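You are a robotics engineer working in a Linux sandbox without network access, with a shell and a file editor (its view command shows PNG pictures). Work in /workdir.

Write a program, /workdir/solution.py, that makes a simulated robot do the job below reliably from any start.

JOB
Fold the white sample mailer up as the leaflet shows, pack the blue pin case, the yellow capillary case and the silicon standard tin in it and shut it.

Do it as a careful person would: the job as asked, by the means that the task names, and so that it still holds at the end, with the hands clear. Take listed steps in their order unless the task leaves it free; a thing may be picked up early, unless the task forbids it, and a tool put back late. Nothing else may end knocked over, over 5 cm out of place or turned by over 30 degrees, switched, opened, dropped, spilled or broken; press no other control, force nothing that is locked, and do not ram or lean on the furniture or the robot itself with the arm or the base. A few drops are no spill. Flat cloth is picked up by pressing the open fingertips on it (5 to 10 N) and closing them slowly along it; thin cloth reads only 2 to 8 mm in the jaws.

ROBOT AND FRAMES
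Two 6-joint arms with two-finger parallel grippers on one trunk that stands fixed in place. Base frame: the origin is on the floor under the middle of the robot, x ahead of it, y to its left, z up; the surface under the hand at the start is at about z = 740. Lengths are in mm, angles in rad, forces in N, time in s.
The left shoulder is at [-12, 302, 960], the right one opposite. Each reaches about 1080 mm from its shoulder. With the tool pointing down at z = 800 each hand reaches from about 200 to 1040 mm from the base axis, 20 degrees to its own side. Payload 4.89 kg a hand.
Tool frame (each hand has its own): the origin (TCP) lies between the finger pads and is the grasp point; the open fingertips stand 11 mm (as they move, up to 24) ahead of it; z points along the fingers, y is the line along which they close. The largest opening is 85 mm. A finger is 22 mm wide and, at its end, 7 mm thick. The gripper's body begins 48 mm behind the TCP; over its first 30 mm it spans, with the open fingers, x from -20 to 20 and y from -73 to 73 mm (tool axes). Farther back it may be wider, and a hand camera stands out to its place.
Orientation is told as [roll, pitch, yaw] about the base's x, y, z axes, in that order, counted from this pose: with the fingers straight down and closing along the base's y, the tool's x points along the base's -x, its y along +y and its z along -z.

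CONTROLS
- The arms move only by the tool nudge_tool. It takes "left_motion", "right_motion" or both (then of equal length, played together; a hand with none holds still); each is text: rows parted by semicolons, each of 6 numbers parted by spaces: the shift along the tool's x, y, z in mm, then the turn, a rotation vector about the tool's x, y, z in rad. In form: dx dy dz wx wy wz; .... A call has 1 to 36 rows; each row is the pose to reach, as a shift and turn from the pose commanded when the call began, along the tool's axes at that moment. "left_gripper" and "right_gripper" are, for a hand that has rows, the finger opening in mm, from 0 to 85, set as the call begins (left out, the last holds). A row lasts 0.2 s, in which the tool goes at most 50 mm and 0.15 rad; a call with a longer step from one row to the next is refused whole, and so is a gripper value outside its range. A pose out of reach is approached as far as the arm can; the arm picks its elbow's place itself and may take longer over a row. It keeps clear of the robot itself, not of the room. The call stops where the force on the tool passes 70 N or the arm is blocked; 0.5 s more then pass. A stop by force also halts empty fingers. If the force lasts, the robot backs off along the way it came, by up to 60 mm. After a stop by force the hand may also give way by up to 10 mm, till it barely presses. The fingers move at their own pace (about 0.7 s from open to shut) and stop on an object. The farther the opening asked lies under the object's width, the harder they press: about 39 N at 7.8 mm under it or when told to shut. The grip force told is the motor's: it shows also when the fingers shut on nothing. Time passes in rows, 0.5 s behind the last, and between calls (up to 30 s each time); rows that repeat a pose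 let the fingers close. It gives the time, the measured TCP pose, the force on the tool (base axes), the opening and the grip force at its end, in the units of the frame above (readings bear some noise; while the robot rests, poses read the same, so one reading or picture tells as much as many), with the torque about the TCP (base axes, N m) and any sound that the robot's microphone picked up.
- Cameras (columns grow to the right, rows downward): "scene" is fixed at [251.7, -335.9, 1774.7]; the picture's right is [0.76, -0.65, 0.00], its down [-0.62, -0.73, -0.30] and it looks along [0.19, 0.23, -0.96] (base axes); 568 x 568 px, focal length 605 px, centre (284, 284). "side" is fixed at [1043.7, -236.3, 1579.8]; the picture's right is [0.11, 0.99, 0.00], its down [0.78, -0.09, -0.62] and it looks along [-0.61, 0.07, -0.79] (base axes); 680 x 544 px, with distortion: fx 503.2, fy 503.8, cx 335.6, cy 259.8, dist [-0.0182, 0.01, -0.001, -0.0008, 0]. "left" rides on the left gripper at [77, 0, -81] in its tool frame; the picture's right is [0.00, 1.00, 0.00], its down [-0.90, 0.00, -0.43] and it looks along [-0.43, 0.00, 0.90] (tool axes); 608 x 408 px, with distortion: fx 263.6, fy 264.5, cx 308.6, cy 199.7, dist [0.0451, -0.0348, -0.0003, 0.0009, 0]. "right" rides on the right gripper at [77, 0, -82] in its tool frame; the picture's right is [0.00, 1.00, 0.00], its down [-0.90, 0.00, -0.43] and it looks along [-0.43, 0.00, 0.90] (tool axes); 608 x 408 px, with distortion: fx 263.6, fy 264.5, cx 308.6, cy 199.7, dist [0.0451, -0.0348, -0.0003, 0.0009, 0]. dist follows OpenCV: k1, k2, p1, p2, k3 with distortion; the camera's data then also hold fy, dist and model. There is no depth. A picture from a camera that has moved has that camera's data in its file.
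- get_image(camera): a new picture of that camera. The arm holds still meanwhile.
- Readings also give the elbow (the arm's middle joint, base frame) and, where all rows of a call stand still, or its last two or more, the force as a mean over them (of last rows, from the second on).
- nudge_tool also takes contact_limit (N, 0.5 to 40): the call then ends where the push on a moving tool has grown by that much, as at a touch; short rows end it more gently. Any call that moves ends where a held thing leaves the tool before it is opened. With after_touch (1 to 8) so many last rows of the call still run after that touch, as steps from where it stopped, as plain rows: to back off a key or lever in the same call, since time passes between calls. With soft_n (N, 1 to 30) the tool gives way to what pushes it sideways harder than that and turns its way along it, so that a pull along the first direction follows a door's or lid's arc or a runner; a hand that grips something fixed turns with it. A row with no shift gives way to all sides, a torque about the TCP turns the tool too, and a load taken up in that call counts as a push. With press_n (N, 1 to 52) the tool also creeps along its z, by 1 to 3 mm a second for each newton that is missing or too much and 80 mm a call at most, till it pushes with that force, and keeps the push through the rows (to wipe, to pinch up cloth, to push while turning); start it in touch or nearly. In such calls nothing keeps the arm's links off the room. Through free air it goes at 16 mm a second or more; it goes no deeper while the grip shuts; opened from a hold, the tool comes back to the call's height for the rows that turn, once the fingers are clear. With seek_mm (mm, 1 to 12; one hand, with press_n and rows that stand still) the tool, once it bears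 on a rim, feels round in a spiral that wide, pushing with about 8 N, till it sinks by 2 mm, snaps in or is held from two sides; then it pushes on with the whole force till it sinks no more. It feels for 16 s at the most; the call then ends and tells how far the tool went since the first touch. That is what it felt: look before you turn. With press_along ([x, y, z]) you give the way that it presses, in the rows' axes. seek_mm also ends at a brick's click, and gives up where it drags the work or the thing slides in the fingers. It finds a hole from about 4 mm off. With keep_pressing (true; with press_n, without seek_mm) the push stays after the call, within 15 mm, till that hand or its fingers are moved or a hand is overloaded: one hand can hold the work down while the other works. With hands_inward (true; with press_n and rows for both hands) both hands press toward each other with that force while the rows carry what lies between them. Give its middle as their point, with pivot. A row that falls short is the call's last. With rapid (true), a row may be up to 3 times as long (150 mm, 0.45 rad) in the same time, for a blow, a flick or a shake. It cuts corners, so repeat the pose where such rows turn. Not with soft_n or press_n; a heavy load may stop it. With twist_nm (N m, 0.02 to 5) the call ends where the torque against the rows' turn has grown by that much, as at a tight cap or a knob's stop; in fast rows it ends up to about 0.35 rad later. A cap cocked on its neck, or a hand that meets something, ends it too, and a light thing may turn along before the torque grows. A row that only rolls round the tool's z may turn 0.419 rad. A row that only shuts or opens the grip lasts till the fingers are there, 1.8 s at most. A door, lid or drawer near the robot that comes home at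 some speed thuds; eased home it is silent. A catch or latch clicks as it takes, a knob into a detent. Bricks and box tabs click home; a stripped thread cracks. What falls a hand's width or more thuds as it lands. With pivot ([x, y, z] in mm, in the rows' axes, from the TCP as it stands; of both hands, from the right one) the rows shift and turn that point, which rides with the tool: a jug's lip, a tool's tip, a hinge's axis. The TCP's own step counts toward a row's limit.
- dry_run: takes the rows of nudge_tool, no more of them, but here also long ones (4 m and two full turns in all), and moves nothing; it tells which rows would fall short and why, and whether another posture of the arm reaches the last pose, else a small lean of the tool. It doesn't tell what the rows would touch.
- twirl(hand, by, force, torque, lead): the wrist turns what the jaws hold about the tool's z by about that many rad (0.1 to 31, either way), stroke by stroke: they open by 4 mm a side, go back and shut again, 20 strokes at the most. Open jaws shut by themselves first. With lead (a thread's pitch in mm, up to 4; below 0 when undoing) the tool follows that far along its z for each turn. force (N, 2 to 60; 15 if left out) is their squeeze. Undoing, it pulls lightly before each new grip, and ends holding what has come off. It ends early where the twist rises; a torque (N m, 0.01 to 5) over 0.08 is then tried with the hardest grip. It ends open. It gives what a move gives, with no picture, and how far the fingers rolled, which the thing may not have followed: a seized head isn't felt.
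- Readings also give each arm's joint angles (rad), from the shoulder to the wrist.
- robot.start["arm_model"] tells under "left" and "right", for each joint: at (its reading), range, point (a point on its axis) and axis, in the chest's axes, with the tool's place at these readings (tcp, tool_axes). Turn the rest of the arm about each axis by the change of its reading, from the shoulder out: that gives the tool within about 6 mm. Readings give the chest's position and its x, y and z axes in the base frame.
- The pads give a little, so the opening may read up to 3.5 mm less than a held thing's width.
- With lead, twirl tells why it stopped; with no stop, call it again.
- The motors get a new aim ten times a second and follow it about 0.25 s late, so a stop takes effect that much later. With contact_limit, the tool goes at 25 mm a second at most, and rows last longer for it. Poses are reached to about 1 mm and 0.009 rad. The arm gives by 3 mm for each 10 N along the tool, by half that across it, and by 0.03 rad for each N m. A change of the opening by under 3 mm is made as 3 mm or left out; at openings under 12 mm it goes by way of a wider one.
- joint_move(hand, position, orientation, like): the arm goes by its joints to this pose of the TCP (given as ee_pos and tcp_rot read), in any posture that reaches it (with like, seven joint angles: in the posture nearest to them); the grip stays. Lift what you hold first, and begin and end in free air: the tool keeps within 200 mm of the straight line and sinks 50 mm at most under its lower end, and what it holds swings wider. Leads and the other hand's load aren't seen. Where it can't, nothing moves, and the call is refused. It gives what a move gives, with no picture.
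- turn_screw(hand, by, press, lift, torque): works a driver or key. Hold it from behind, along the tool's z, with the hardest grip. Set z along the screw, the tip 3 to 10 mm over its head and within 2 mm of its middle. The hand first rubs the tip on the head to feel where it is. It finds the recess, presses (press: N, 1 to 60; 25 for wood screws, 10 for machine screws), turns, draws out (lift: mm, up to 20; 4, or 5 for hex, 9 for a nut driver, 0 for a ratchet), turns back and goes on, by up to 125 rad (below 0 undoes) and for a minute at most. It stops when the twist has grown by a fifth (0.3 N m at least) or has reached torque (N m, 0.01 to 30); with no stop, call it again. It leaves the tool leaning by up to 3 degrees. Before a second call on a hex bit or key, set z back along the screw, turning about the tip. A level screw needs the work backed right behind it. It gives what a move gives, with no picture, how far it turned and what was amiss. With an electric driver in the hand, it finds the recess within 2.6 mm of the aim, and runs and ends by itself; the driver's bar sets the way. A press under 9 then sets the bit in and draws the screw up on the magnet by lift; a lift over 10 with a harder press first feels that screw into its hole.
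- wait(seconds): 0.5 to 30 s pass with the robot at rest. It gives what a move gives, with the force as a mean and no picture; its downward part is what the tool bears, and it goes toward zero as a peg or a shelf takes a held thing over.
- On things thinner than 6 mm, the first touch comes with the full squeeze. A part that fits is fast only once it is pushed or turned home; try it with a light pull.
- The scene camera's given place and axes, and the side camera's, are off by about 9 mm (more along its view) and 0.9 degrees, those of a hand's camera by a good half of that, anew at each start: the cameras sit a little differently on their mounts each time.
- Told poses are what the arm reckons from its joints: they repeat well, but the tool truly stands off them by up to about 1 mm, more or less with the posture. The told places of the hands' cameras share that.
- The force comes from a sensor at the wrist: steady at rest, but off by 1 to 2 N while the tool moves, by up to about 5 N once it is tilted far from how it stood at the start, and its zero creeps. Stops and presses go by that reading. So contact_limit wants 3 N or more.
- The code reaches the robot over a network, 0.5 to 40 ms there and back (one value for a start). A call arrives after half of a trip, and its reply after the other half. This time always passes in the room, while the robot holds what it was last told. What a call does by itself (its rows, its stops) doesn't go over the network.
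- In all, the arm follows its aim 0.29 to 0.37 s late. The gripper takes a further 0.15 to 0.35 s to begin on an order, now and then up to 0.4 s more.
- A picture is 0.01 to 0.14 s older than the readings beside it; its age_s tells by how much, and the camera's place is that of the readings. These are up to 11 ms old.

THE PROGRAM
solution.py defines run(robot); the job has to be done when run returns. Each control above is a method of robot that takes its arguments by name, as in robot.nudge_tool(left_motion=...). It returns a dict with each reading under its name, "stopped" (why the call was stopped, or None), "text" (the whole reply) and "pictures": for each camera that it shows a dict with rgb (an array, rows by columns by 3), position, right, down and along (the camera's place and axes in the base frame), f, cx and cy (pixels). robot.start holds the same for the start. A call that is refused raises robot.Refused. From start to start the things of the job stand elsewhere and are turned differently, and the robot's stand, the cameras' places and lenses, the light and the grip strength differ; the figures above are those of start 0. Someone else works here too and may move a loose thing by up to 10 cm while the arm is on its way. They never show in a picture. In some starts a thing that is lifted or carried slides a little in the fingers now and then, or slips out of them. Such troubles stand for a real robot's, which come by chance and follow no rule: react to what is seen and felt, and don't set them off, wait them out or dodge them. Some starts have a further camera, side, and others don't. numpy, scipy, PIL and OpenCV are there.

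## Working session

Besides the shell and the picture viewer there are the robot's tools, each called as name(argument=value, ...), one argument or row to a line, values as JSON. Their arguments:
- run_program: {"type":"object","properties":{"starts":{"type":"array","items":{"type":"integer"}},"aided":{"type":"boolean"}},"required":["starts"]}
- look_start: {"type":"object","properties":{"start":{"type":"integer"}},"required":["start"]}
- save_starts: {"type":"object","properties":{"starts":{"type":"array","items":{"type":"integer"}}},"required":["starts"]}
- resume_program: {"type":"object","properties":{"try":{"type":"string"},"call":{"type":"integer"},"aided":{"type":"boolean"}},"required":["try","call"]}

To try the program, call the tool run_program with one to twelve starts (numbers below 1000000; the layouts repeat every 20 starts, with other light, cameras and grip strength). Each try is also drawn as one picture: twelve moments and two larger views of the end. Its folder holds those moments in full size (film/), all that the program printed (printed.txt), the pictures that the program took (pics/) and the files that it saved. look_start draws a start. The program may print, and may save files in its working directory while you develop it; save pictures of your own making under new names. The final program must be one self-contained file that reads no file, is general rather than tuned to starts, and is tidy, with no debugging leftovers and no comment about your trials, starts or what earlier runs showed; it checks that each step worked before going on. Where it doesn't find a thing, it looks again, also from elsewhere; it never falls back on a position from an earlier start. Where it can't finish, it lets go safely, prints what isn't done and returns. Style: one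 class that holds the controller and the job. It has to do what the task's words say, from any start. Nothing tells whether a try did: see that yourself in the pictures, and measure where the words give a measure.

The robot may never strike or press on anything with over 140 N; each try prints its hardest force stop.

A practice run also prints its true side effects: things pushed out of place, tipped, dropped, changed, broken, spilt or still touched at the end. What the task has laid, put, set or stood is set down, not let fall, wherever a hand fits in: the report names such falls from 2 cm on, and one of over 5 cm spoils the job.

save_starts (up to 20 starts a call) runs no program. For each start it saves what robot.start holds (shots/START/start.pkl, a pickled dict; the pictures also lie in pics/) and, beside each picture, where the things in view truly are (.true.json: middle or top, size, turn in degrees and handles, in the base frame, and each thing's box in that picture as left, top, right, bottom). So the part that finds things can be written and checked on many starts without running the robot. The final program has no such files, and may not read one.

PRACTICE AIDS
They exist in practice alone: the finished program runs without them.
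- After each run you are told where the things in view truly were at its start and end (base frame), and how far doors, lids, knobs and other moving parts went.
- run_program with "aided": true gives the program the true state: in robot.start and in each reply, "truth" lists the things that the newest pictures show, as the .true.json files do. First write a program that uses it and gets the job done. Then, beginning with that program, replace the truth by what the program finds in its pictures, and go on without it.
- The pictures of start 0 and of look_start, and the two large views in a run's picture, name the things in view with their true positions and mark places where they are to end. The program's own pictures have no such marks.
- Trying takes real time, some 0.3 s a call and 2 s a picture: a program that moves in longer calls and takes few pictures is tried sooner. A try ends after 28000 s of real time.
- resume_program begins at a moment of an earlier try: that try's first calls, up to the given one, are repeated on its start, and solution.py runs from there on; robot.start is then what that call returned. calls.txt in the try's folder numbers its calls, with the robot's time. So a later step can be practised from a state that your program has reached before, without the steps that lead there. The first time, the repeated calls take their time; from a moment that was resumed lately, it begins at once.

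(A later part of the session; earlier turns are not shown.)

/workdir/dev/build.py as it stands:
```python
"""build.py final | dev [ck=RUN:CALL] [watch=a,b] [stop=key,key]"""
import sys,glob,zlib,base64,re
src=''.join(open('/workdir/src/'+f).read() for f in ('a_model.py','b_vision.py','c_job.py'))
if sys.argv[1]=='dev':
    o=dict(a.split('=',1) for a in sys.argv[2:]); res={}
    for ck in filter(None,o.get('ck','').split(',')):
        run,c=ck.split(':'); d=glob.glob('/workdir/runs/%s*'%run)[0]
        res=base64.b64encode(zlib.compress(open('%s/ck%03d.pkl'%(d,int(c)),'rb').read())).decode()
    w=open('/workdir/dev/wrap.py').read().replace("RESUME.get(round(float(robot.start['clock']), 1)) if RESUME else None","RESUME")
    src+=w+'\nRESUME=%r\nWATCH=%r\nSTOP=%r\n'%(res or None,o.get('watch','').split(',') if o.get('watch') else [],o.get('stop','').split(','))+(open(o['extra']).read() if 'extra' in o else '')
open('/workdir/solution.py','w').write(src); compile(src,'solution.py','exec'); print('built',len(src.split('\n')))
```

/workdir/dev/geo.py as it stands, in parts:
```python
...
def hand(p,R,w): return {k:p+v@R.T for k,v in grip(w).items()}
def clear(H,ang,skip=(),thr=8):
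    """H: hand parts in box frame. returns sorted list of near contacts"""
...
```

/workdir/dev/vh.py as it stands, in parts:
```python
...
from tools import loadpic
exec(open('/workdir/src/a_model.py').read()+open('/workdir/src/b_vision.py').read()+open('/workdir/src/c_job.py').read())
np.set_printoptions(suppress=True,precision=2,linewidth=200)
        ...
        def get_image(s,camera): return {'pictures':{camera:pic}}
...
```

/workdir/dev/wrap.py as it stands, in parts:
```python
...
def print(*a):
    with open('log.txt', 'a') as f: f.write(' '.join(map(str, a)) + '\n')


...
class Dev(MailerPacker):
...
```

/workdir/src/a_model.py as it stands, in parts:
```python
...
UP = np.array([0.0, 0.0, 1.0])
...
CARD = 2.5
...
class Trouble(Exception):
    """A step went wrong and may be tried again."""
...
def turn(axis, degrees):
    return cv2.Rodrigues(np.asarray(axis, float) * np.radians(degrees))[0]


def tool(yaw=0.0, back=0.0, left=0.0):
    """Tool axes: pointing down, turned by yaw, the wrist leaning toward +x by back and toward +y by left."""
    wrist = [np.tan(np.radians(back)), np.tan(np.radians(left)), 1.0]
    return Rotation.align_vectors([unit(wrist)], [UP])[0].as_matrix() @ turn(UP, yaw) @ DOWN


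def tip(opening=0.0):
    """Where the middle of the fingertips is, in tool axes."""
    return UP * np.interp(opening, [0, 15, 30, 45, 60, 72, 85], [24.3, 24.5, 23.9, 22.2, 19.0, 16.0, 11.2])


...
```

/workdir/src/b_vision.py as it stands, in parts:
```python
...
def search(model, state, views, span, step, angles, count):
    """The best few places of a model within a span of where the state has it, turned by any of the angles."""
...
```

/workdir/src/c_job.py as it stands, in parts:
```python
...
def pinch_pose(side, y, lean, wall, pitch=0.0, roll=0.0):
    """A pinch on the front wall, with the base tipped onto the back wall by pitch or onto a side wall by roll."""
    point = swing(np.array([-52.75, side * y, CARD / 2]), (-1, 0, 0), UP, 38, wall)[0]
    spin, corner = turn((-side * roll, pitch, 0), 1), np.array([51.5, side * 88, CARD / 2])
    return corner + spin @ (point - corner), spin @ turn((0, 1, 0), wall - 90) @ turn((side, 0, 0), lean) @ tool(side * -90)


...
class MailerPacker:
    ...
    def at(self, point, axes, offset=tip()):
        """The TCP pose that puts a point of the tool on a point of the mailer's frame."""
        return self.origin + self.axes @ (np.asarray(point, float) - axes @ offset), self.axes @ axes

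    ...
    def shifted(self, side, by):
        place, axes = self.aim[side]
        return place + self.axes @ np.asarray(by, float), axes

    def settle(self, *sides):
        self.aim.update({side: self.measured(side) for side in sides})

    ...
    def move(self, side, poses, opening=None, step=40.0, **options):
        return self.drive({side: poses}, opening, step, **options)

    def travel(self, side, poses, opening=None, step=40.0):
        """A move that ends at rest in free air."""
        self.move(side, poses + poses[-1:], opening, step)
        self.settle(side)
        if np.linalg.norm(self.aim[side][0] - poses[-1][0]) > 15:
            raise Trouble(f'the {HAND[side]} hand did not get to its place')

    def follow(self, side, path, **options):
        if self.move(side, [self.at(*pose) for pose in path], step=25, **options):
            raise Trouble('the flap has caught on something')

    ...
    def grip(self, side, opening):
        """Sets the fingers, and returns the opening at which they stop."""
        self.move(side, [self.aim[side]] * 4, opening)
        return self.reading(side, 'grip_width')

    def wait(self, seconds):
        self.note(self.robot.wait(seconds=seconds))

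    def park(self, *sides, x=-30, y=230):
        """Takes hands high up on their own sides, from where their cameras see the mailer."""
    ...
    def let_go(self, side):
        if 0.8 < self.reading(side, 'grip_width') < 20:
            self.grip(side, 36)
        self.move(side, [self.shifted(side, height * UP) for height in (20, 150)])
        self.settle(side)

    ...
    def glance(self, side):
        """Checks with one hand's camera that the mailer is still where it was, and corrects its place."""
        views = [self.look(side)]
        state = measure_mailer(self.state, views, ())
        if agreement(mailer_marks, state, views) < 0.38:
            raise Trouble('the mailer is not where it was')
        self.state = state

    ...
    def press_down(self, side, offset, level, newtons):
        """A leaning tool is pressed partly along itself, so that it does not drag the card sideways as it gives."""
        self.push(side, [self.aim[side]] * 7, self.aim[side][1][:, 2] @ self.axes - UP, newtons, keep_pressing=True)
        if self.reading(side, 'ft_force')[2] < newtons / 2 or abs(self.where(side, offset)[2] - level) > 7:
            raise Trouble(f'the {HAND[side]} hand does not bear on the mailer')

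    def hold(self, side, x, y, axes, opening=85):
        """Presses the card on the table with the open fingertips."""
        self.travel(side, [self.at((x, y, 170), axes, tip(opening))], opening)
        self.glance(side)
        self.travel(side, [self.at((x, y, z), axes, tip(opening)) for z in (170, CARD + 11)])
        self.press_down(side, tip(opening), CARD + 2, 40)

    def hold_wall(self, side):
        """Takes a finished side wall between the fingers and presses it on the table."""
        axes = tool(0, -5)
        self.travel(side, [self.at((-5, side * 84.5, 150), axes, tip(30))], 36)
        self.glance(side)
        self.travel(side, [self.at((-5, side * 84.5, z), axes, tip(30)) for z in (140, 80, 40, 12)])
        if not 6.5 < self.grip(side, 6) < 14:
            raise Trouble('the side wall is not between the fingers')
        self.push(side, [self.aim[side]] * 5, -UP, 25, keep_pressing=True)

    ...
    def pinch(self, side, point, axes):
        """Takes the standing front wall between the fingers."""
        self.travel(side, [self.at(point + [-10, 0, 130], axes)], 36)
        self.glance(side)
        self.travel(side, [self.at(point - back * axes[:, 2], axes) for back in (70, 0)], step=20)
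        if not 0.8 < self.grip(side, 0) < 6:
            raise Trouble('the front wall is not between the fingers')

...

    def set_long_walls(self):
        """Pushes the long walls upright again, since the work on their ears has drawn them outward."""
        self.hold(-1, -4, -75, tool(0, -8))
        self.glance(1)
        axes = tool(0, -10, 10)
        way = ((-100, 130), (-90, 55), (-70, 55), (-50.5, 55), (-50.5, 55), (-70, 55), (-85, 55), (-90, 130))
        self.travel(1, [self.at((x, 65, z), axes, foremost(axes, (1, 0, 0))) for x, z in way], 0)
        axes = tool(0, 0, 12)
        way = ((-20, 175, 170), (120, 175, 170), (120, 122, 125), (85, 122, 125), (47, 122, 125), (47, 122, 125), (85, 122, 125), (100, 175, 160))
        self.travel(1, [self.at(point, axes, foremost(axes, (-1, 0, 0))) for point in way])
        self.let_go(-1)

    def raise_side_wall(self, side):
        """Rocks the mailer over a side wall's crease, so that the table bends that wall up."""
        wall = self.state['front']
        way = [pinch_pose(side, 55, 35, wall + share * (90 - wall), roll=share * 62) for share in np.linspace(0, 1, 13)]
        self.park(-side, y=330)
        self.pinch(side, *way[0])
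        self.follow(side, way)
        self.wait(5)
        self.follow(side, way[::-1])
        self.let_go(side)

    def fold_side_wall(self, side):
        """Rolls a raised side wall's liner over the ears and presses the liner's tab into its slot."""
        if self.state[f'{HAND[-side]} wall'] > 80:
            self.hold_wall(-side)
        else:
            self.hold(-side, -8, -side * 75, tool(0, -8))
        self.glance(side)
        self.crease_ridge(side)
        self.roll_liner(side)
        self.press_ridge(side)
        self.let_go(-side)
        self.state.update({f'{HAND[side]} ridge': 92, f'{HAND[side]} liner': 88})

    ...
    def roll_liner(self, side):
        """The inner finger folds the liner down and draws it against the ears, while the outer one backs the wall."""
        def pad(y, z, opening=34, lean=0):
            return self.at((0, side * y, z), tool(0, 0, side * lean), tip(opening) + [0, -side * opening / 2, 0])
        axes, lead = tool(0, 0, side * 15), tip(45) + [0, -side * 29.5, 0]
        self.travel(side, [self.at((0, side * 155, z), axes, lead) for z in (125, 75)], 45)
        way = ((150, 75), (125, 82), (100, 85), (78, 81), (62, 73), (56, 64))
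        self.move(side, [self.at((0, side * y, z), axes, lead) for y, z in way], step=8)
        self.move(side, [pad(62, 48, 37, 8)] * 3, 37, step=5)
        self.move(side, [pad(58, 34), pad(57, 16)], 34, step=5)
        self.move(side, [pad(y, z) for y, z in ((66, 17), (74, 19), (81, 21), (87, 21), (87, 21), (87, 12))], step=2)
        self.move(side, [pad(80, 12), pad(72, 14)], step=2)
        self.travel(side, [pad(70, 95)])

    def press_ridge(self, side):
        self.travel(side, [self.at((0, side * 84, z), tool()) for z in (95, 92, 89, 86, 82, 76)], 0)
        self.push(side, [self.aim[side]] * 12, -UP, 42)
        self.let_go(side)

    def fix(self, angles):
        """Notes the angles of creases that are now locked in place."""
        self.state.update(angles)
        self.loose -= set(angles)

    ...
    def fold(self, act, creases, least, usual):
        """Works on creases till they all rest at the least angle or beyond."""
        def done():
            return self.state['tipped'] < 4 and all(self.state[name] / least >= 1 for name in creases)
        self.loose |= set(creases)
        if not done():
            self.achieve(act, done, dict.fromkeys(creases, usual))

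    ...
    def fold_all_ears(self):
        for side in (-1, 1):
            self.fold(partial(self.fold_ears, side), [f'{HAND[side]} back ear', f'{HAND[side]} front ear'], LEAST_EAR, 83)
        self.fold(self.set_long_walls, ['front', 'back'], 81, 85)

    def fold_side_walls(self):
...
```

```bash
cd /workdir; cut -c1-200 runs/052_start15/log.txt | sed -E 's/ (x|y|heading)=[-0-9]+//g; s/l[bf]Ear=[0-9]+ ?//g; s/^ +//'
```

```text
== fold_side_wall -1 c184 t446
gll c186 t448 a0.67 437 18(20) -3 
press_down l c188 F [-7.  5. 40.] tip [-6. 75.  3.] w86 
glr c189 t452 a0.69 434 18(20) -2 
crease_ridge r c191 F [0. 0. 1.] tip [  -1. -237.   32.] w0 Fro=89 Bac=79 rWal=31
crease_ridge r c193 F [-0. -5.  3.] tip [  -1. -217.   28.] w0 Fro=89 Bac=79 rWal=28 rRid=5 rLin=5
crease_ridge r c195 F [ 1. -1.  1.] tip [  -0. -183.   65.] w0 Fro=89 Bac=79 rbEar=84 rWal=46 rRid=6 rLin=6
crease_ridge r c197 F [-0. -2.  3.] tip [  -0. -152.   76.] w0 Fro=89 Bac=79 rbEar=84 rWal=44 rRid=24 rLin=18
crease_ridge r c199 F [ 1. -1.  1.] tip [  -0. -131.   79.] w0 Fro=89 rbEar=84 rfEar=88 rWal=60 rRid=21 rLin=14
crease_ridge r c201 F [ 0. -0.  1.] tip [  -0. -113.   84.] w0 Fro=89 rbEar=85 rfEar=88 rWal=74 rRid=14 rLin=8
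crease_ridge r c203 F [-0. -1.  1.] tip [ -0. -99.  86.] w0 Fro=89 rbEar=88 rfEar=89 rWal=83 rRid=13 rLin=7
crease_ridge r c205 F [ 0. -1. -0.] tip [  0. -90.  87.] w0 Fro=89 rbEar=89 rfEar=89 rWal=89 rRid=13 rLin=7
crease_ridge r c207 F [ 1. -4.  2.] tip [  0. -81.  84.] w0 Fro=89 rbEar=90 rfEar=91 rWal=90 rRid=26 rLin=12
crease_ridge r c209 F [ 1. -3.  3.] tip [  0. -74.  79.] w0 Fro=89 rbEar=90 rfEar=91 rWal=90 rRid=55 rLin=13
crease_ridge r c211 F [-3. -4. 11.] tip [  0. -72.  74.] w0 Fro=89 rbEar=90 rfEar=91 rWal=90 rRid=64 rLin=26
crease_ridge r c213 F [-1. -0. 17.] tip [  1. -71.  69.] w0 Fro=89 rbEar=90 rfEar=90 rWal=90 rRid=66 rLin=54
crease_ridge r c215 F [-1.  2. 20.] tip [  1. -70.  66.] w0 Fro=89 rbEar=90 rfEar=90 rWal=90 rRid=68 rLin=70
crease_ridge r c217 F [ 1.  2. 10.] tip [  1. -70.  66.] w0 Fro=89 rbEar=89 rfEar=90 rWal=90 rRid=67 rLin=70
crease_ridge r c219 F [0. 0. 2.] tip [  0. -72.  70.] w0 Fro=89 rbEar=88 rfEar=89 rWal=83 rRid=59 rLin=55
crease_ridge r c221 F [0. 1. 1.] tip [  0. -74.  78.] w0 Fro=89 rbEar=87 rfEar=89 rWal=81 rRid=47 rLin=46
crease_ridge r c223 F [ 0.  0. -0.] tip [  0. -80.  84.] w0 Fro=89 rbEar=85 rfEar=88 rWal=74 rRid=43 rLin=43
crease_ridge r c225 F [-0.  0.  1.] tip [  1. -90.  86.] w0 Fro=89 rbEar=84 rfEar=88 rWal=65 rRid=42 rLin=42
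crease_ridge r c227 F [ 1. -0.  1.] tip [  0. -98.  86.] w0 Fro=89 rbEar=84 rfEar=88 rWal=60 rRid=41 rLin=42
crease_ridge r c229 F [-0.  0.  0.] tip [   1. -113.   84.] w0 Fro=89 rbEar=84 rfEar=88 rWal=52 rRid=40 rLin=41
crease_ridge r c231 F [ 0.  1. -0.] tip [   0. -131.   79.] w0 Fro=89 rbEar=84 rfEar=88 rWal=50 rRid=35 rLin=36
crease_ridge r c233 F [0. 1. 0.] tip [   0. -141.  119.] w0 Fro=89 Bac=80 rWal=50 rRid=35 rLin=36
roll_liner r c235 F [-0.  0.  0.] tip [   0. -184.   67.] w45 Fro=89 Bac=80 rbEar=84 rWal=50 rRid=35 rLin=36
roll_liner r c237 F [ 0. -0.  0.] tip [   0. -178.   68.] w45 Fro=89 Bac=80 rbEar=84 rWal=50 rRid=35 rLin=36
roll_liner r c239 F [ 0. -0.  0.] tip [   0. -154.   75.] w45 Fro=89 Bac=80 rbEar=84 rWal=50 rRid=35 rLin=36
roll_liner r c241 F [ 1. -0.  1.] tip [  -0. -128.   78.] w45 Fro=89 rbEar=84 rfEar=88 rWal=60 rRid=40 rLin=39
roll_liner r c243 F [ 0. -1.  1.] tip [   0. -106.   74.] w45 Fro=89 rbEar=85 rfEar=88 rWal=73 rRid=46 rLin=45
roll_liner r c245 F [-0. -1.  1.] tip [  0. -90.  66.] w45 Fro=89 rbEar=88 rfEar=89 rWal=84 rRid=54 rLin=51
roll_liner r c247 F [-0. -0.  2.] tip [  0. -84.  57.] w45 Fro=89 rbEar=89 rfEar=89 rWal=88 rRid=61 rLin=57
roll_liner r c249 F [1. 0. 2.] tip [  0. -80.  46.] w37 Fro=89 rbEar=89 rfEar=89 rWal=88 rRid=67 rLin=72
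roll_liner r c251 F [1. 1. 2.] tip [ -0. -80.  46.] w37 Fro=89 rbEar=89 rfEar=89 rWal=88 rRid=67 rLin=72
roll_liner r c253 F [1. 1. 2.] tip [ -0. -80.  46.] w37 Fro=89 rbEar=89 rfEar=89 rWal=88 rRid=67 rLin=72
roll_liner r c255 F [1. 1. 2.] tip [ -0. -75.  34.] w35 Fro=89 Bac=79 rbEar=89 rfEar=89 rWal=88 rRid=71 rLin=77
roll_liner r c257 F [1. 1. 2.] tip [  0. -74.  16.] w35 Fro=89 Bac=79 rbEar=89 rfEar=89 rWal=89 rRid=73 rLin=84
roll_liner r c259 F [ 0.  2. -0.] tip [  0. -83.  17.] w35 Fro=89 Bac=80 rbEar=89 rfEar=89 rWal=89 rRid=73 rLin=92
roll_liner r c261 F [-0.  2. -0.] tip [  0. -90.  19.] w35 Fro=89 Bac=80 rbEar=89 rfEar=89 rWal=89 rRid=72 rLin=100
roll_liner r c263 F [-0.  5. -1.] tip [ -0. -96.  20.] w35 Fro=89 Bac=80 rbEar=90 rfEar=90 rWal=90 rRid=69 rLin=110
roll_liner r c265 F [ 0. 16. -2.] tip [ -0. -99.  21.] w36 Fro=89 Bac=80 rbEar=90 rfEar=90 rWal=90 rRid=68 rLin=112
roll_liner r c267 F [ 0. 16. -1.] tip [ -0. -99.  21.] w36 Fro=89 Bac=80 rbEar=90 rfEar=90 rWal=90 rRid=67 rLin=113
roll_liner r c269 F [-2. 17. 14.] tip [  1. -99.  19.] w36 Fro=89 Bac=80 rbEar=90 rfEar=90 rWal=90 rRid=69 rLin=111
roll_liner r c271 F [1. 2. 2.] tip [  0. -97.  13.] w35 Fro=89 Bac=80 rbEar=90 rfEar=90 rWal=90 rRid=69 rLin=110
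roll_liner r c273 F [-1.  0.  0.] tip [  0. -89.  14.] w34 Fro=89 Bac=80 rbEar=89 rfEar=89 rWal=90 rRid=65 rLin=105
roll_liner r c275 F [ 0. -0.  0.] tip [ -0. -87.  95.] w34 Fro=89 rbEar=84 rfEar=88 rWal=51 rRid=41 rLin=64
press_ridge r c277 F [0. 0. 1.] tip [ -0. -83.  76.] w0 Fro=89 rbEar=84 rfEar=88 rWal=50 rRid=44 rLin=71
press_ridge r c279 F [-11.   3.  43.] tip [ -0. -80.  72.] w0 Fro=89 rbEar=94 rfEar=88 rWal=53 rRid=38 rLin=79
OBS c284 t515 a0.69 435 17(19) -2 Fro=85 Bac=82 rbEar=85 rfEar=88 rWal=49 rRid=55(39) rLin=45(64) 
END c284 t515
```

```bash
cd /workdir; cut -c1-200 runs/047*/log.txt | sed -E 's/ (x|y|heading)=[-0-9]+//g; s/^ +//' | head -60; echo; awk '/== fold_side_wall 1/,/== open_lid/' runs/051_start19/log.txt | cut -c1-170; grep -hE "OBS.*Wal=(3[0-9]|2[0-9]|9[0-9]|8[0-9])" runs/051_start{2,19}/log.txt | cut -c1-130
```

```text
== fold_side_wall -1 c187 t389
gll c189 t391 a0.64 404 56 4 
press_down l c191 F [-9.  4. 40.] tip [-7. 74.  3.] w86 
glr c192 t395 a0.73 403 55 4 
crease_ridge r c194 F [-1. -1.  0.] tip [  -1. -238.   31.] w0 Fro=84 Bac=80 lbEar=84 lfEar=74
crease_ridge r c196 F [-2. -2.  0.] tip [  0. -98.  87.] w0 Fro=84 lbEar=84 lfEar=74 rbEar=88 rfEar=88 rWal=84 rRid=14 rLin=6
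crease_ridge r c198 F [-1.  1. 19.] tip [  1. -70.  67.] w0 Fro=83 lbEar=84 lfEar=74 rbEar=98 rfEar=101 rWal=91 rRid=79 rLin=45
crease_ridge r c200 F [-2. -1.  0.] tip [   1. -131.   79.] w0 Fro=83 lbEar=84 lfEar=74 rbEar=84 rfEar=87 rWal=48 rRid=39 rLin=26
crease_ridge r c202 F [-1. -1. -0.] tip [   0. -140.  119.] w0 Fro=83 Bac=80 lbEar=84 lfEar=74 rWal=47 rRid=39 rLin=25
roll_liner r c204 F [-1. -1.  0.] tip [   0. -184.   68.] w45 Fro=83 Bac=80 lbEar=84 lfEar=74 rbEar=84 rWal=47 rRid=39 rLin=25
roll_liner r c206 F [-1. -1.  2.] tip [  1. -84.  57.] w45 Fro=83 lbEar=84 lfEar=74 rbEar=91 rfEar=89 rWal=89 rRid=74 rLin=42
roll_liner r c208 F [-1. -0.  3.] tip [  1. -80.  46.] w37 Fro=83 lbEar=84 lfEar=74 rbEar=89 rfEar=89 rWal=88 rRid=79 rLin=59
roll_liner r c210 F [-1. -0.  2.] tip [  0. -74.  16.] w34 Fro=83 Bac=80 lbEar=84 lfEar=74 rbEar=89 rfEar=89 rWal=89 rRid=78 rLin=79
roll_liner r c212 F [-2. 13. 13.] tip [   1. -100.   18.] w36 Fro=83 Bac=80 lbEar=84 lfEar=74 rbEar=89 rfEar=89 rWal=90 rRid=74 rLin=106
roll_liner r c214 F [ 0. -1.  0.] tip [  1. -89.  13.] w34 Fro=83 Bac=81 lbEar=84 lfEar=74 rbEar=90 rfEar=89 rWal=90 rRid=74 rLin=105
roll_liner r c216 F [ 0. -0.  0.] tip [  1. -87.  95.] w34 Fro=83 lbEar=84 lfEar=74 rbEar=90 rfEar=89 rWal=90 rRid=74 rLin=105
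press_ridge r c218 F [-0. -0.  0.] tip [ -1. -83.  82.] w0 Fro=83 lbEar=84 lfEar=74 rbEar=90 rfEar=89 rWal=90 rRid=74 rLin=105
press_ridge r c220 F [-3. -2. 20.] tip [  0. -83.  72.] w0 Fro=83 lbEar=84 lfEar=74 rbEar=90 rfEar=90 rWal=90 rRid=79 rLin=100
> c221 heard: click
press_ridge r c222 F [-5. -1. 27.] tip [  0. -83.  71.] w0 Fro=88 lbEar=84 lfEar=71 rbEar=90 rfEar=90 rWal=90 rRid=82 rLin=98
press_ridge r c224 F [-7. -2. 37.] tip [  0. -83.  71.] w0 Fro=88 lbEar=84 lfEar=71 rbEar=90 rfEar=90 rWal=90 rRid=86 rLin=94
press_ridge r c226 F [-9. -3. 47.] tip [  0. -83.  70.] w0 Fro=88 lbEar=84 lfEar=71 rbEar=91 rfEar=90 rWal=90 rRid=88 rLin=91
press_ridge r c228 F [0. 0. 0.] tip [  1. -84. 140.] w0 Fro=88 Bac=88 lbEar=84 lfEar=70 rRid=88
OBS c232 t441 a0.66 405 55 4 Fro=88 Bac=88 lbEar=85 lfEar=71 rbEar=91 rfEar=106(89) rWal=90 
END c232 t441

== fold_side_wall 1 c203 t524
  glr c205 t538 a0.56 445(447) 68 -0 
     hold_wall r c208 F [-4. -5. 23.] tip [ -3. -84.  10.] w9 
  gll c209 t543 a0.71 446 68 -0 
     crease_ridge l c212 F [-1.  1. 15.] tip [ 1. 71. 65.] w0 
     roll_liner l c219 F [-1. -9.  8.] tip [  1. 102.  16.] w36 
Trying again: the left hand did not get to its place.
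     withdraw l c225 F [0. 0. 0.] tip [  0.  85. 175.] w0 
     withdraw r c226 F [ 2. -2. 18.] tip [ -2. -84.   0.] w32 
     withdraw r c227 F [-0.  0. -0.] tip [ -8. -84. 165.] w30 
  OBS c230 t598 a0.67 445 71 -1 Fro=89 Bac=89 lbEar=90 lfEar=90 lWal=90 lRid=92(69) lLin=88(109) 
== fold_side_wall 1 c230 t598
  glr c232 t610 a0.56 445 71 -1 
     hold_wall r c235 F [-4. -4. 22.] tip [ -4. -84.  10.] w9 
  gll c236 t616 a0.71 445 71 -1 
     > c246 heard: click
     roll_liner l c246 F [ -1. -11.  12.] tip [  0. 101.  17.] w36 
Trying again: the left hand did not get to its place.
     withdraw l c252 F [1. 1. 0.] tip [  0.  85. 176.] w0 
     withdraw r c253 F [ 2. -1. 16.] tip [ -3. -84.   0.] w33 
     withdraw r c254 F [-0.  0. -0.] tip [ -9. -85. 165.] w30 
  OBS c257 t671 a0.69 444 74 -1 Fro=89 Bac=89 lbEar=89 lfEar=87 lWal=89 
== slide c257 t671
  gll c259 t685 a0.60 444 74 -1 
  OBS c267 t701 a0.68 456 69 -0 Fro=89 Bac=90 Lid=-1 
== open_lid c267 t701
  OBS c165 t388 a0.65 421 -2 -2 Fro=80 Bac=81 lbEar=84 lfEar=92 rbEar=86 rfEar=89 rWal=31 
  OBS c190 t459 a0.67 416(418) -1 -1 Fro=88 Bac=89 lbEar=85 lfEar=92 rbEar=91 rfEar=91 rWal=89 
  OBS c203 t502 a0.65 413 -2 -0 Fro=89 Bac=89 lbEar=84 lfEar=90 lWal=31 
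  OBS c213 t531 a0.65 426 0 0 Fro=89 Bac=89 lbEar=84 lfEar=90 lWal=31 
  OBS c239 t593 a0.63 427 7 0 Fro=89 Bac=90 lbEar=90 lfEar=107(90) lWal=90 
  OBS c165 t407 a0.72 452(454) 68 -2 Fro=82 Bac=81 lbEar=84 lfEar=91 rbEar=85 rfEar=89 rWal=31 
  OBS c190 t482 a0.71 447(449) 69 -1 Fro=89 Bac=89 lbEar=85 lfEar=91 rbEar=87 rfEar=90 rWal=90 
  OBS c203 t524 a0.69 446 69 -0 Fro=89 Bac=89 lbEar=84 lfEar=90 lWal=31 
  OBS c230 t598 a0.67 445 71 -1 Fro=89 Bac=89 lbEar=90 lfEar=90 lWal=90 lRid=92(69) lLin=88(109) 
  OBS c257 t671 a0.69 444 74 -1 Fro=89 Bac=89 lbEar=89 lfEar=87 lWal=89 
```

```bash
cd /workdir; cat dev/geo.py | head -60; ls dev; ls start0/pics
```

```text
import numpy as np, pickle, glob, json, cv2
from scipy.spatial import cKDTree
from scipy.spatial.transform import Rotation as Rot
from scipy.optimize import least_squares
def mir(p): return [(x,-y) for x,y in p]
# name: parent, hinge point (flat), fold direction (outward unit), polygon (flat)
PAN={'base':(None,None,None,[(-51.5,-88),(51.5,-88),(51.5,88),(-51.5,88)]),
 'front':('base',(-51.5,0),(-1,0),[(-51.5,-85),(-119.5,-85),(-119.5,85),(-51.5,85)]),
 'back':('base',(51.5,0),(1,0),[(51.5,-85),(119.5,-85),(119.5,85),(51.5,85)]),
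 'lid':('back',(119.5,0),(1,0),[(119.5,-77),(219,-77),(219,77),(119.5,77)]),
 'tuck':('lid',(219,0),(1,0),[(219,-72),(262,-72),(275,-65),(280,-52),(280,52),(275,65),(262,72),(219,72)])}
for s,n in ((1,'L'),(-1,'R')):
    f=(lambda p:p) if s>0 else mir
    ear=[(54,84.7),(54,128),(58,132),(100,132),(115.7,105.7),(115.7,84.7)]
    PAN['be'+n]=('back',(0,s*84.7),(0,s),f(ear))
    PAN['fe'+n]=('front',(0,s*84.7),(0,s),f([(-x,y) for x,y in ear]))
    PAN['wing'+n]=('lid',(0,s*77),(0,s),f([(122,77),(126,92),(135,106),(150,124),(165,136),(193,136),(213,77)]))
    PAN['out'+n]=('base',(0,s*88),(0,s),f([(-53,88),(53,88),(53,156),(-53,156)]))
    PAN['top'+n]=('out'+n,(0,s*156),(0,s),f([(-53,156),(53,156),(53,163),(-53,163)]))
    PAN['in'+n]=('top'+n,(0,s*163),(0,s),f([(-48,163),(48,163),(45.5,229),(-45.5,229)]))
def fk(ang):
    T={}
    for n,(par,hp,d,poly) in PAN.items():
        if par is None: T[n]=(np.eye(3),np.array([0,0,1.25])); continue
        R=Rot.from_rotvec(np.cross([*d,0],[0,0,1])*np.radians(ang.get(n,0))).as_matrix(); h=np.array([*hp,0.])
        Rp,tp=T[par]; T[n]=(Rp@R,tp+Rp@(h-R@h))
    return T
def polydist(xy,poly):
    poly=np.array(poly,float); a=poly; b=np.roll(poly,-1,0); e=b-a
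    t=np.clip(((xy[:,None]-a)*e).sum(-1)/(e*e).sum(-1),0,1); d=np.linalg.norm(xy[:,None]-a-t[...,None]*e,axis=-1).min(1)
    cr=e[:,0]*(xy[:,None,1]-a[:,1])-e[:,1]*(xy[:,None,0]-a[:,0]); ins=(cr>=0).all(1)|(cr<=0).all(1)
    return np.where(ins,0,d)
def boxpts(lo,hi,d=4):
    g=[np.linspace(a,b,max(2,int(np.ceil((b-a)/d))+1)) for a,b in zip(lo,hi)]
    I=np.stack(np.meshgrid(*[np.arange(len(x)) for x in g],indexing='ij'),-1).reshape(-1,3)
    m=np.any((I==0)|(I==[len(x)-1 for x in g]),1); I=I[m]
    return np.stack([g[k][I[:,k]] for k in range(3)],1)
def link(a,b,r,hx,d=4):
    a,b=np.array(a,float),np.array(b,float); n=int(np.linalg.norm(b-a)/d)+2; P=[]
    for c in np.linspace(a,b,n):
        for t in np.linspace(0,2*np.pi,8,endpoint=False):
            for x in np.linspace(-hx,hx,4): P.append([x,c[0]+r*np.cos(t),c[1]+r*np.sin(t)])
    return np.array(P)
def cyl(r,z0,z1,d=6):
    return np.array([[r*np.cos(t),r*np.sin(t),z] for z in np.arange(z0,z1+.1,d) for t in np.linspace(0,2*np.pi,int(2*np.pi*r/d),endpoint=False)])
_g={}
def grip(w):
    w=round(w)
    if w in _g: return _g[w]
    a=w/2-5.7; J1=np.array([13.2+a,60.9+np.sqrt(57.49**2-a*a)]); J2=J1+[18,-6.5]; tip=J1[1]+44.5
    q=np.radians(46*(1-w/85)); D=np.array([30.6,54.9])+np.array([[np.cos(q),-np.sin(q)],[np.sin(q),np.cos(q)]])@[31.5,-3.76]
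    pad=boxpts([-11,w/2,tip-37.5],[11,w/2+7,tip],3); 
    rest=np.vstack([boxpts([-11,w/2+7,tip-37.5],[11,w/2+12,tip-8],4),link(J1,J2,6,13),link((w/2+10,tip-34),J2,6,13),link((w/2+9,tip-11),J2+[3,0],3,11),link(J2,D,6,13),link(D,(30.6,54.9),6,13),link((13.2,60.9),J1,6,19.5)])
    both=lambda P:np.vstack([P,P*[1,-1,1]])-[0,0,138.2]
    body=np.vstack([boxpts([-20,-37.5,60],[20,37.5,75],5),boxpts([-15,-10,75],[15,10,88],5),boxpts([-60,-22,23],[-37,22,63],5),cyl(37.5,0,60),cyl(45,-160,0,10),boxpts([20,-15,15],[70,15,30],6)])-[0,0,138.2]
    _g[w]={'pad':both(pad),'link':both(rest),'body':body,'cam':boxpts([62,-22,-117],[100,22,-78],5)}
    return _g[w]
def hand(p,R,w): return {k:p+v@R.T for k,v in grip(w).items()}
def clear(H,ang,skip=(),thr=8):
    """H: hand parts in box frame. returns sorted list of near contacts"""
base.py
brief.sh
build.py
core.py
data.py
devrun.py
elbow.py
fake.py
fake2.py
geo.py
lg.sh
mk.sh
opt.py
room.py
sheet.py
smoke.py
src_044
steps.py
t1.py
t2.py
t3.py
t4.py
t5.py
tools.py
vh.py
vision.py
vt.py
wrap.py
000_left.json
000_left.png
000_right.json
000_right.png
000_scene.json
000_scene.png
000_side.json
000_side.png
```

```bash
cd /workdir; sed -n 60,90p dev/geo.py; cp -r src dev/src_052; python3 - <<'E'
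p='src/c_job.py'; s=open(p).read()
old=s[s.index("        self.move(side, [pad(y, z) for y, z in ((66, 17), (74, 19)"):s.index("    def fix(self, angles):")]
new='''        self.move(side, [pad(68, 18)], step=3)

    def lock_liner(self, side):
        """The inner finger draws the liner over its slot, and the edge of the leaning palm presses the ridge down."""
        def fork(y, z):
            return self.at((26, side * y, z), tool(0, -25))
        self.move(side, [fork(85, 24)], step=8)
        self.grip(side, 14)
        self.move(side, [fork(92, 24)] * 2, step=2)
        self.push(side, [self.aim[side]] * 16, -UP, 45)
        self.move(side, [self.shifted(side, (0, -side * 6, 22))], step=8)
        self.grip(side, 30)
        self.move(side, [self.shifted(side, (-40, 0, 90))])
        self.settle(side)

'''
s=s.replace(old,new).replace("self.press_ridge(side)","self.lock_liner(side)")
open(p,'w').write(s)
E
cat > /tmp/x.py <<'E'
_o = Dev.observe
def observe(self):
    _o(self); raise SystemExit
Dev.observe = observe
_p = Dev.push
def push(self, side, poses, direction, newtons, **o):
    if newtons != 45: return _p(self, side, poses, direction, newtons, **o)
    for n in (12, 22, 32, 45):
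        _p(self, side, [self.aim[side]] * 8, direction, n, **o)
    self.robot.get_image(camera='side') if 'side' in self.robot.start['pictures'] else None
Dev.push = push
E
python3 dev/build.py dev ck=051_start15:184 watch=lock_liner,push extra=/tmp/x.py
python3 - <<'E'
import sys; sys.path.insert(0,'/workdir/dev')
from geo import *
g={}; exec(open('/workdir/src/a_model.py').read(),g); tool,tip=g['tool'],g['tip']
ang=dict(front=86,back=86,beL=90,beR=90,feL=90,feR=90,outR=90,topR=75,inR=105)
for x,y,z,w in ((26,85,24,34),(26,87,24,14),(26,87,12,14),(26,87,9,14)):
    A=tool(0,-25); p=np.array([x,-y,z])-A@tip()
    print(x,y,z,w,clear(hand(p,A,w),ang,thr=10))
E
```

```text
    """H: hand parts in box frame. returns sorted list of near contacts"""
    T=fk(ang); out=[]
    for k,P in H.items():
        z=P[:,2].min()
        if z<thr and (k,'table') not in skip: out.append((round(z,1),k,'table'))
        for n,(R,t) in T.items():
            if (k,n) in skip: continue
            L=(P-t)@R; m=np.abs(L[:,2])<thr+2
            if m.any():
                d=np.hypot(polydist(L[m,:2],PAN[n][3]),L[m,2]).min()-1.25
                if d<thr: out.append((round(d,1),k,n))
    return sorted(out)
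def handhand(A,B):
    a=np.vstack(list(A.values())); b=np.vstack(list(B.values())); return cKDTree(a).query(b)[0].min()
class Arm:
    def __init__(s,start,h):
        m=start['arm_model'][h]; s.i=[0,1,3,4,5,6]
        s.q0=np.array(m['at'])[s.i]; s.rng=np.array(m['range'])[s.i]; C=np.array(start['chest position'])
        s.pt=np.array(m['point'])[s.i]+C; s.ax=np.array(m['axis'])[s.i]; s.tcp=np.array(m['tcp'])+C; s.Rt=np.array(m['tool_axes']).T
    def fk(s,q):
        R=np.eye(3); t=np.zeros(3); P=[]
        for k in range(6):
            P.append(R@s.pt[k]+t); Rk=Rot.from_rotvec(s.ax[k]*(q[k]-s.q0[k])).as_matrix()
            t=t+R@(s.pt[k]-Rk@s.pt[k]); R=R@Rk
        return R@s.tcp+t,R@s.Rt,np.array(P)
    def ik(s,p,R,q=None):
        def f(q):
            a,b,_=s.fk(q); return np.r_[(a-p)/200,Rot.from_matrix(b@R.T).as_rotvec()]
        r=least_squares(f,s.q0 if q is None else q,method='lm'); return r.x,np.linalg.norm(r.fun)
def layout(n):
    T={}
built 1371
26 85 24 34 []
26 87 24 14 [(np.float64(-0.0), 'pad', 'inR'), (np.float64(1.1), 'link', 'inR'), (np.float64(1.3), 'link', 'topR'), (np.float64(3.4), 'pad', 'beR'), (np.float64(4.7), 'pad', 'outR'), (np.float64(5.1), 'link', 'feR'), (np.float64(5.9), 'link', 'outR'), (np.float64(7.4), 'link', 'beR'), (np.float64(7.5), 'pad', 'topR'), (np.float64(8.0), 'pad', 'feR')]
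26 87 12 14 [(np.float64(-0.0), 'pad', 'inR'), (np.float64(0.8), 'link', 'inR'), (np.float64(0.8), 'link', 'topR'), (np.float64(1.0), 'body', 'inR'), (np.float64(1.0), 'body', 'topR'), (np.float64(2.8), 'body', 'outR'), (np.float64(3.4), 'pad', 'beR'), (np.float64(4.5), 'pad', 'base'), (np.float64(4.6), 'link', 'feR'), (np.float64(4.7), 'pad', 'outR'), (np.float64(4.9), 'link', 'beR'), (np.float64(5.6), 'link', 'outR'), (np.float64(7.0), 'pad', 'table'), (np.float64(7.3), 'pad', 'feR')]
26 87 9 14 [(np.float64(-0.6), 'body', 'topR'), (np.float64(-0.5), 'body', 'inR'), (np.float64(-0.0), 'pad', 'inR'), (np.float64(0.1), 'body', 'outR'), (np.float64(0.8), 'link', 'inR'), (np.float64(0.9), 'link', 'topR'), (np.float64(1.5), 'pad', 'base'), (np.float64(3.4), 'pad', 'beR'), (np.float64(4.0), 'pad', 'table'), (np.float64(4.5), 'link', 'feR'), (np.float64(4.7), 'pad', 'outR'), (np.float64(4.9), 'link', 'beR'), (np.float64(5.6), 'link', 'outR'), (np.float64(7.2), 'pad', 'feR'), (np.float64(8.8), 'link', 'base'), (np.float64(9.3), 'body', 'feR')]
```

resume_program(
  try="051_start15",
  call=184,
  aided=true,
)

```text
start 15: the program ran to its end; ended at 499 s after 39 calls; force stops 0; side effects: none; picture: runs/053_start15/film.png
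truly, at the start (base frame, mm): white sample mailer middle [376.0, 8.0, 741.0], turned -58.0 degrees; blue pin case middle [597.0, -270.0, 756.0], turned -81.0 degrees; white sample mailer inside top [379.0, 11.0, 743.0], turned -58.0 degrees; yellow capillary case middle [518.0, -283.0, 756.0], turned -81.0 degrees; silicon standard tin middle [418.0, 382.0, 756.0], turned 109.0 degrees; blue lab t-shirt middle [777.0, 388.0, 788.0], its own corners (two of the hem, then the upper outer ends) [[769.0, 482.0, 748.0], [797.0, 378.0, 746.0], [648.0, 468.0, 756.0], [837.0, 458.0, 745.0]], the middle of its top edge [745.0, 277.0, 748.0], 12% lying open; dispatch board middle [553.0, -277.0, 744.0], turned -81.0 degrees; laundry basket middle [755.0, 380.0, 785.0], turned 180.0 degrees; white sample mailer right inner wall middle [479.0, -158.0, 741.0], turned to -0.0 degrees (shut 90.0, open 0.0); white sample mailer tuck flap middle [588.0, 140.0, 741.0], turned to -0.0 degrees (shut 90.0, open 0.0); white sample mailer right wall top middle [460.0, -127.0, 741.0], turned to -0.0 degrees (shut 90.0, open 0.0); white sample mailer right outer wall middle [440.0, -96.0, 741.0], turned to -0.0 degrees (shut 90.0, open 0.0); white sample mailer left lid wing middle [466.0, 184.0, 741.0], turned to 0.0 degrees (shut 90.0, open 0.0); lint-free cloth middle [616.0, -548.0, 851.0], its own corners [[711.0, -612.0, 851.0], [681.0, -458.0, 852.0], [526.0, -486.0, 853.0], [557.0, -640.0, 851.0]], 100% lying open; white sample mailer right front ear middle [361.0, -127.0, 741.0], turned to -0.0 degrees (shut 90.0, open 0.0); white sample mailer lid middle [520.0, 98.0, 741.0], turned to -0.0 degrees (shut 90.0, open 0.0)
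truly, at the end (base frame, mm): white sample mailer middle [434.0, 20.0, 741.0], turned -92.0 degrees; blue pin case middle [597.0, -270.0, 756.0], turned -81.0 degrees; white sample mailer inside top [438.0, 20.0, 743.0], turned -92.0 degrees; yellow capillary case middle [518.0, -283.0, 756.0], turned -81.0 degrees; silicon standard tin middle [418.0, 382.0, 756.0], turned 109.0 degrees; white sample mailer right lid wing middle [498.0, -85.0, 858.0], turned to 0.0 degrees (shut 90.0, open 0.0); white sample mailer left lid wing middle [506.0, 119.0, 858.0], turned to 1.3 degrees (shut 90.0, open 0.0); white sample mailer tuck flap middle [514.0, 17.0, 938.0], turned to 0.0 degrees (shut 90.0, open 0.0); white sample mailer right wall top middle [431.0, -65.0, 810.0], turned to 75.1 degrees (shut 90.0, open 0.0); white sample mailer left front ear middle [408.0, 106.0, 775.0], turned to 90.2 degrees (shut 90.0, open 0.0); white sample mailer right outer wall middle [430.0, -69.0, 776.0], turned to 89.7 degrees (shut 90.0, open 0.0); white sample mailer right inner wall middle [431.0, -62.0, 778.0], turned to 104.1 degrees (shut 90.0, open 0.0); white sample mailer lid middle [503.0, 17.0, 858.0], turned to 1.0 degrees (shut 90.0, open 0.0); white sample mailer right front ear middle [401.0, -64.0, 775.0], turned to 89.5 degrees (shut 90.0, open 0.0); white sample mailer left inner wall middle [442.0, 216.0, 742.0], turned to -0.0 degrees (shut 90.0, open 0.0); white sample mailer right back ear middle [465.0, -66.0, 777.0], turned to 89.8 degrees (shut 90.0, open 0.0)
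truly, parts that move: white sample mailer right inner wall turns from 90 (shut) to 0 (open) degrees: -0 at the start, -0 to 115 on the way, 104.1 at the end; white sample mailer tuck flap turns from 90 (shut) to 0 (open) degrees: -0 at the start, -0 to -0 on the way, 0 at the end; white sample mailer right wall top turns from 90 (shut) to 0 (open) degrees: -0 at the start, -0 to 79.1 on the way, 75.1 at the end; white sample mailer right outer wall turns from 90 (shut) to 0 (open) degrees: -0 at the start, -0 to 90.1 on the way, 89.7 at the end; white sample mailer left lid wing turns from 90 (shut) to 0 (open) degrees: 0 at the start, 0 to 1.3 on the way, 1.3 at the end; white sample mailer right front ear turns from 90 (shut) to 0 (open) degrees: -0 at the start, -0 to 89.6 on the way, 89.5 at the end; white sample mailer lid turns from 90 (shut) to 0 (open) degrees: -0 at the start, -0 to 1.1 on the way, 1 at the end; white sample mailer right lid wing turns from 90 (shut) to 0 (open) degrees: 0 at the start, 0 to 0 on the way, 0 at the end
```

```bash
cd /workdir; cut -c1-200 runs/053_start15/log.txt | sed -E 's/ (x|y|heading)=[-0-9]+//g; s/l[bf]Ear=[0-9]+ ?//g; s/^ +//'
```

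```text
== fold_side_wall -1 c184 t446
gll c186 t448 a0.67 437 18(20) -3 
press_down l c188 F [-6.  5. 40.] tip [-5. 76.  3.] w86 
glr c189 t452 a0.68 434 18(20) -2 
crease_ridge r c192 F [-1.  1. 20.] tip [  1. -69.  66.] w0 
lock_liner r c201 F [-1. -0.  1.] tip [ 26. -85.  24.] w35 Fro=89 rbEar=89 rfEar=89 rWal=89 rRid=66 rLin=100
lock_liner r c203 F [-1.  1.  0.] tip [ 26. -85.  22.] w14 Fro=89 rbEar=90 rfEar=90 rWal=90 rRid=67 rLin=110
lock_liner r c205 F [-2. 12. -1.] tip [ 26. -88.  23.] w16 Fro=89 rbEar=90 rfEar=90 rWal=90 rRid=65 rLin=115
lock_liner r c207 F [ 0. 12.  9.] tip [ 27. -88.  15.] w16 Fro=89 Bac=80 rbEar=90 rfEar=90 rWal=90 rRid=65 rLin=115
lock_liner r c209 F [-3. 10. 21.] tip [ 26. -88.  12.] w16 Fro=89 Bac=80 rbEar=90 rfEar=90 rWal=90 rRid=67 rLin=113
lock_liner r c211 F [-4.  9. 31.] tip [ 26. -88.  11.] w15 Fro=89 Bac=80 rbEar=90 rfEar=90 rWal=90 rRid=70 rLin=110
lock_liner r c213 F [-4.  8. 44.] tip [ 25. -88.   9.] w15 Fro=89 Bac=81 rbEar=90 rfEar=89 rWal=90 rRid=79 rLin=101
lock_liner r c215 F [-0. -1.  0.] tip [ 26. -86.  14.] w14 Fro=89 Bac=81 rbEar=90 rfEar=90 rWal=90 rRid=76 rLin=103
lock_liner r c217 F [-0. -2.  0.] tip [ 25. -86.  15.] w30 Fro=89 Bac=81 rbEar=90 rfEar=90 rWal=90 rRid=75 rLin=104
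lock_liner r c219 F [ 1. -1.  1.] tip [-17. -85. 104.] w30 Fro=89 Bac=81 rfEar=90 rWal=90 rRid=75 rLin=104
OBS c223 t499 a0.66 435 18(20) -2 Fro=89 Bac=82 rbEar=89 rfEar=84(90) rWal=89 rRid=92(75) rLin=88(104) 
END c223 t499
```

```bash
cd /workdir; python3 - <<'E'
import glob,re
for d in sorted(glob.glob('runs/04[4-9]*')+glob.glob('runs/05[01]*')):
    try: L=open(d+'/log.txt').read().split('\n')
    except: continue
    step='';o=[]
    for l in L:
        if l.startswith('=='): step=re.sub(r' c\d+ t\d+','',l[3:])
        if l.startswith('  OBS') and step in('fold_back_wall','fold_ears -1','fold_ears 1','set_long_walls','raise_side_wall -1'):
            v=[re.search(k+r'=(-?\d+)(?:\((-?\d+)\))?',l) for k in('Fro','Bac')]
            o.append('%s %s'%(step.replace('fold_','').replace('_wall','')[:12],'/'.join(m[2] or m[1] for m in v if m)))
    if o: print(d[5:],' | '.join(o))
E
```

```text
044_start0 back 84/83 | ears -1 72/73 | ears 1 80/75 | set_longs 84/85 | raise_side - 84/84 | raise_side - 81/83
044_start15 back 84/83 | ears -1 71/73 | ears 1 85/74 | ears 1 85/74 | set_longs 84/84 | raise_side - 84/83 | raise_side - 84/83
044_start16 back 84/84 | ears -1 67/75 | ears 1 68/76 | ears 1 68/76 | ears 1 68/76 | ears 1 68/76 | ears 1 68/76 | ears 1 68/76
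044_start19 back 83/84 | ears -1 71/75 | ears 1 82/75 | set_longs 84/84 | raise_side - 84/84 | raise_side - 84/84 | raise_side - 84/84 | raise_side - 84/83 | raise_side - 84/83 | raise_side - 84/83
044_start2 back 83/83 | ears -1 67/74 | ears 1 67/73 | set_longs 71/85 | set_longs 83/85 | raise_side - 83/85
044_start4 back 83/84 | ears -1 70/73 | ears 1 67/75 | set_longs 72/84 | set_longs 84/85 | raise_side - 83/82 | raise_side - 83/82 | raise_side - 83/81 | raise_side - 84/81 | raise_side - 84/81
046_start13 back 84/84 | ears -1 68/74 | ears 1 70/75 | set_longs 84/84 | raise_side - 84/81
046_start16 back 84/84 | ears -1 84/73 | ears -1 71/74 | ears 1 68/76 | set_longs 84/85 | raise_side - 83/81
048_start11 back 83/84 | ears -1 84/74 | ears -1 84/74 | ears -1 84/73 | ears -1 85/73 | ears -1 85/73 | ears -1 85/73
048_start15 back 84/83 | ears -1 85/72 | ears -1 85/72 | ears -1 85/72 | ears -1 85/72 | ears -1 85/72 | ears -1 85/71
048_start19 back 83/84 | ears -1 82/76 | ears -1 81/24 | ears -1 81/46 | ears -1 81/46
048_start2 back 83/83 | ears -1 84/75 | ears -1 84/75 | ears -1 84/74 | ears -1 84/74 | ears -1 84/73 | ears -1 84/73
049_start11 ears -1 75/72 | ears 1 84/74
050_start11 ears -1 74/72 | ears 1 79/75
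051_start0 back 84/83 | ears -1 75/72 | ears 1 80/72 | set_longs 84/84 | raise_side - 84/81
051_start15 back 83/82 | ears -1 74/72 | ears 1 79/72 | set_longs 84/83 | raise_side - 84/80
051_start19 back 82/84 | ears -1 73/73 | ears 1 79/74 | set_longs 83/84 | raise_side - 82/81
051_start2 back 82/83 | ears -1 73/74 | ears 1 79/73 | set_longs 82/85 | raise_side - 80/81
```

```bash
cd /workdir; python3 - <<'E'
p='src/c_job.py'; s=open(p).read()
old=s[s.index("    def set_long_walls(self):"):s.index("    def raise_side_wall(self, side):")]
s=s.replace(old,'')
s=s.replace("        self.fold(self.set_long_walls, ['front', 'back'], 81, 85)\n","")
s=s.replace('''        """Rocks the mailer over a side wall's crease, so that the table bends that wall up."""
        wall = self.state['front']
        way = [pinch_pose(side, 55, 35, wall + share * (90 - wall), roll=share * 62) for share in np.linspace(0, 1, 13)]
        self.park(-side, y=330)
        self.pinch(side, *way[0])
        self.follow(side, way)
        self.wait(5)
        self.follow(side, way[::-1])
        self.let_go(side)
''','''        """Sets the front wall upright and rocks the mailer over a side wall's crease, so that the table bends that wall up."""
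        way = [pinch_pose(side, 55, 35, 91, roll=roll) for roll in np.linspace(0, 62, 13)]
        self.park(-side, y=330)
        self.pinch(side, *pinch_pose(side, 55, 35, self.state['front']))
        self.follow(side, way)
        self.wait(5)
        self.follow(side, way[::-1])
        self.let_go(side)
''')
s=s.replace("            self.hold(-side, -8, -side * 75, tool(0, -8))\n        self.glance(side)\n        self.crease_ridge","            self.hold_ear(-side)\n        self.glance(side)\n        self.crease_ridge")
s=s.replace('''    def hold_wall(self, side):
''','''    def hold_ear(self, side):
        """Pulls the back wall upright by its ear, else the other ear stands in the side wall's way, and presses the base down."""
        def pose(wall, above=0):
            spin, crease = turn((0, 1, 0), 85 - wall), np.array([51.5, side * 84.7, CARD / 2])
            return self.at(crease + spin @ [-40 - above * 0.15, 0, 5 + above], spin @ tool(0, -8))
        wall = self.state['back']
        self.travel(side, [pose(wall, 160)], 50)
        self.glance(side)
        self.travel(side, [pose(wall, above) for above in (150, 60, 0)])
        if not 0.8 < self.grip(side, 0) < 6:
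            raise Trouble('the ear is not between the fingers')
        self.move(side, [pose(angle) for angle in np.linspace(wall, 85, 6)])
        self.press_down(side, tip(), CARD + 1, 40)
        self.state['back'] = 88

    def hold_wall(self, side):
''')
open(p,'w').write(s)
E
cat > /tmp/x.py <<'E'
_p = Dev.push
def push(self, side, poses, direction, newtons, **o):
    if newtons != 45: return _p(self, side, poses, direction, newtons, **o)
    for n in (12, 22, 32, 45):
        _p(self, side, [self.aim[side]] * 8, direction, n, **o)
Dev.push = push
E
grep -n "^==" runs/051_start15/log.txt | head -12;  timeout 250 python3 dev/fake2.py 2>&1 | sed 's/front_wall hands 3 @5.//' | tail -22
```

```text
3:== raise_front_wall c22 t37
11:== raise_front_wall c42 t82
19:== fold_front_wall c63 t130
24:== raise_back_wall c79 t168
28:== fold_back_wall c95 t209
35:== slide c110 t251
38:== fold_ears -1 c120 t273
46:== fold_ears 1 c140 t325
54:== set_long_walls c160 t377
59:== raise_side_wall -1 c171 t406
62:== fold_side_wall -1 c184 t446
70:== fold_side_wall -1 c209 t508
0(463 -155 -32) t=603 slide[440   0   0] 
1(427 -56 11) t=598 slide[440   0   0] 
2(476 -45 16) t=601 slide[430   0   0] ears 1 standard 3 l@199
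3(375 -70 1) t=598 slide[440   0   0] 
4(388 11 -8) t=596 slide[440   0   0]  | pack blue joint 6 r2@439
5(476 -92 0) t=599 slide[440   0   0]  | ears 1 standard 3 l@199
6(375 -4 4) t=598 slide[410  10  -3] ears -1 joint 10 r2@176
7(360 -43 14) t=597 slide[400 -30   6] ears -1 joint 8 r2@177 | ears 1 joint 10 l2@214 | ears 1 standard 3 l@198
8(379 -33 -7) t=597 slide[440   0   0]  | pack yell joint 9 r2@475
9(478 29 7) t=597 slide[440   0   0] 
10(415 96 17) t=599 slide[430  20   0] 
11(372 21 4) t=598 slide[440   0   0] pack blue joint 6 r2@440
12(466 17 0) t=599 slide[440  20   0] 
13(406 83 -50) t=603 slide[440 -10   0] back_wall laundry  4 l@113
14(479 -8 2) t=598 slide[440   0   0] 
15(376 8 32) t=601 slide[440  20   0] pack blue stand 5 r@443
16(403 65 18) t=599 slide[420 -10   0] 
17(441 76 -23) t=598 slide[440  10   0] 
18(441 -66 -29) t=604 slide[440   0   0] 
19(366 82 -27) t=597 slide[440  70   0] raise_front_wall arms 11 upperw3@11 | front_wall arms 11 upperw3@45 |  | ears 1 joint 8 l2@217 | pack blue joint 10 r2@441
```

```bash
cd /workdir; python3 dev/build.py dev ck=051_start15:160 watch=hold_ear,press_down,lock_liner,crease_ridge stop=open_lid extra=/tmp/x.py
```

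```text
built 1367
```

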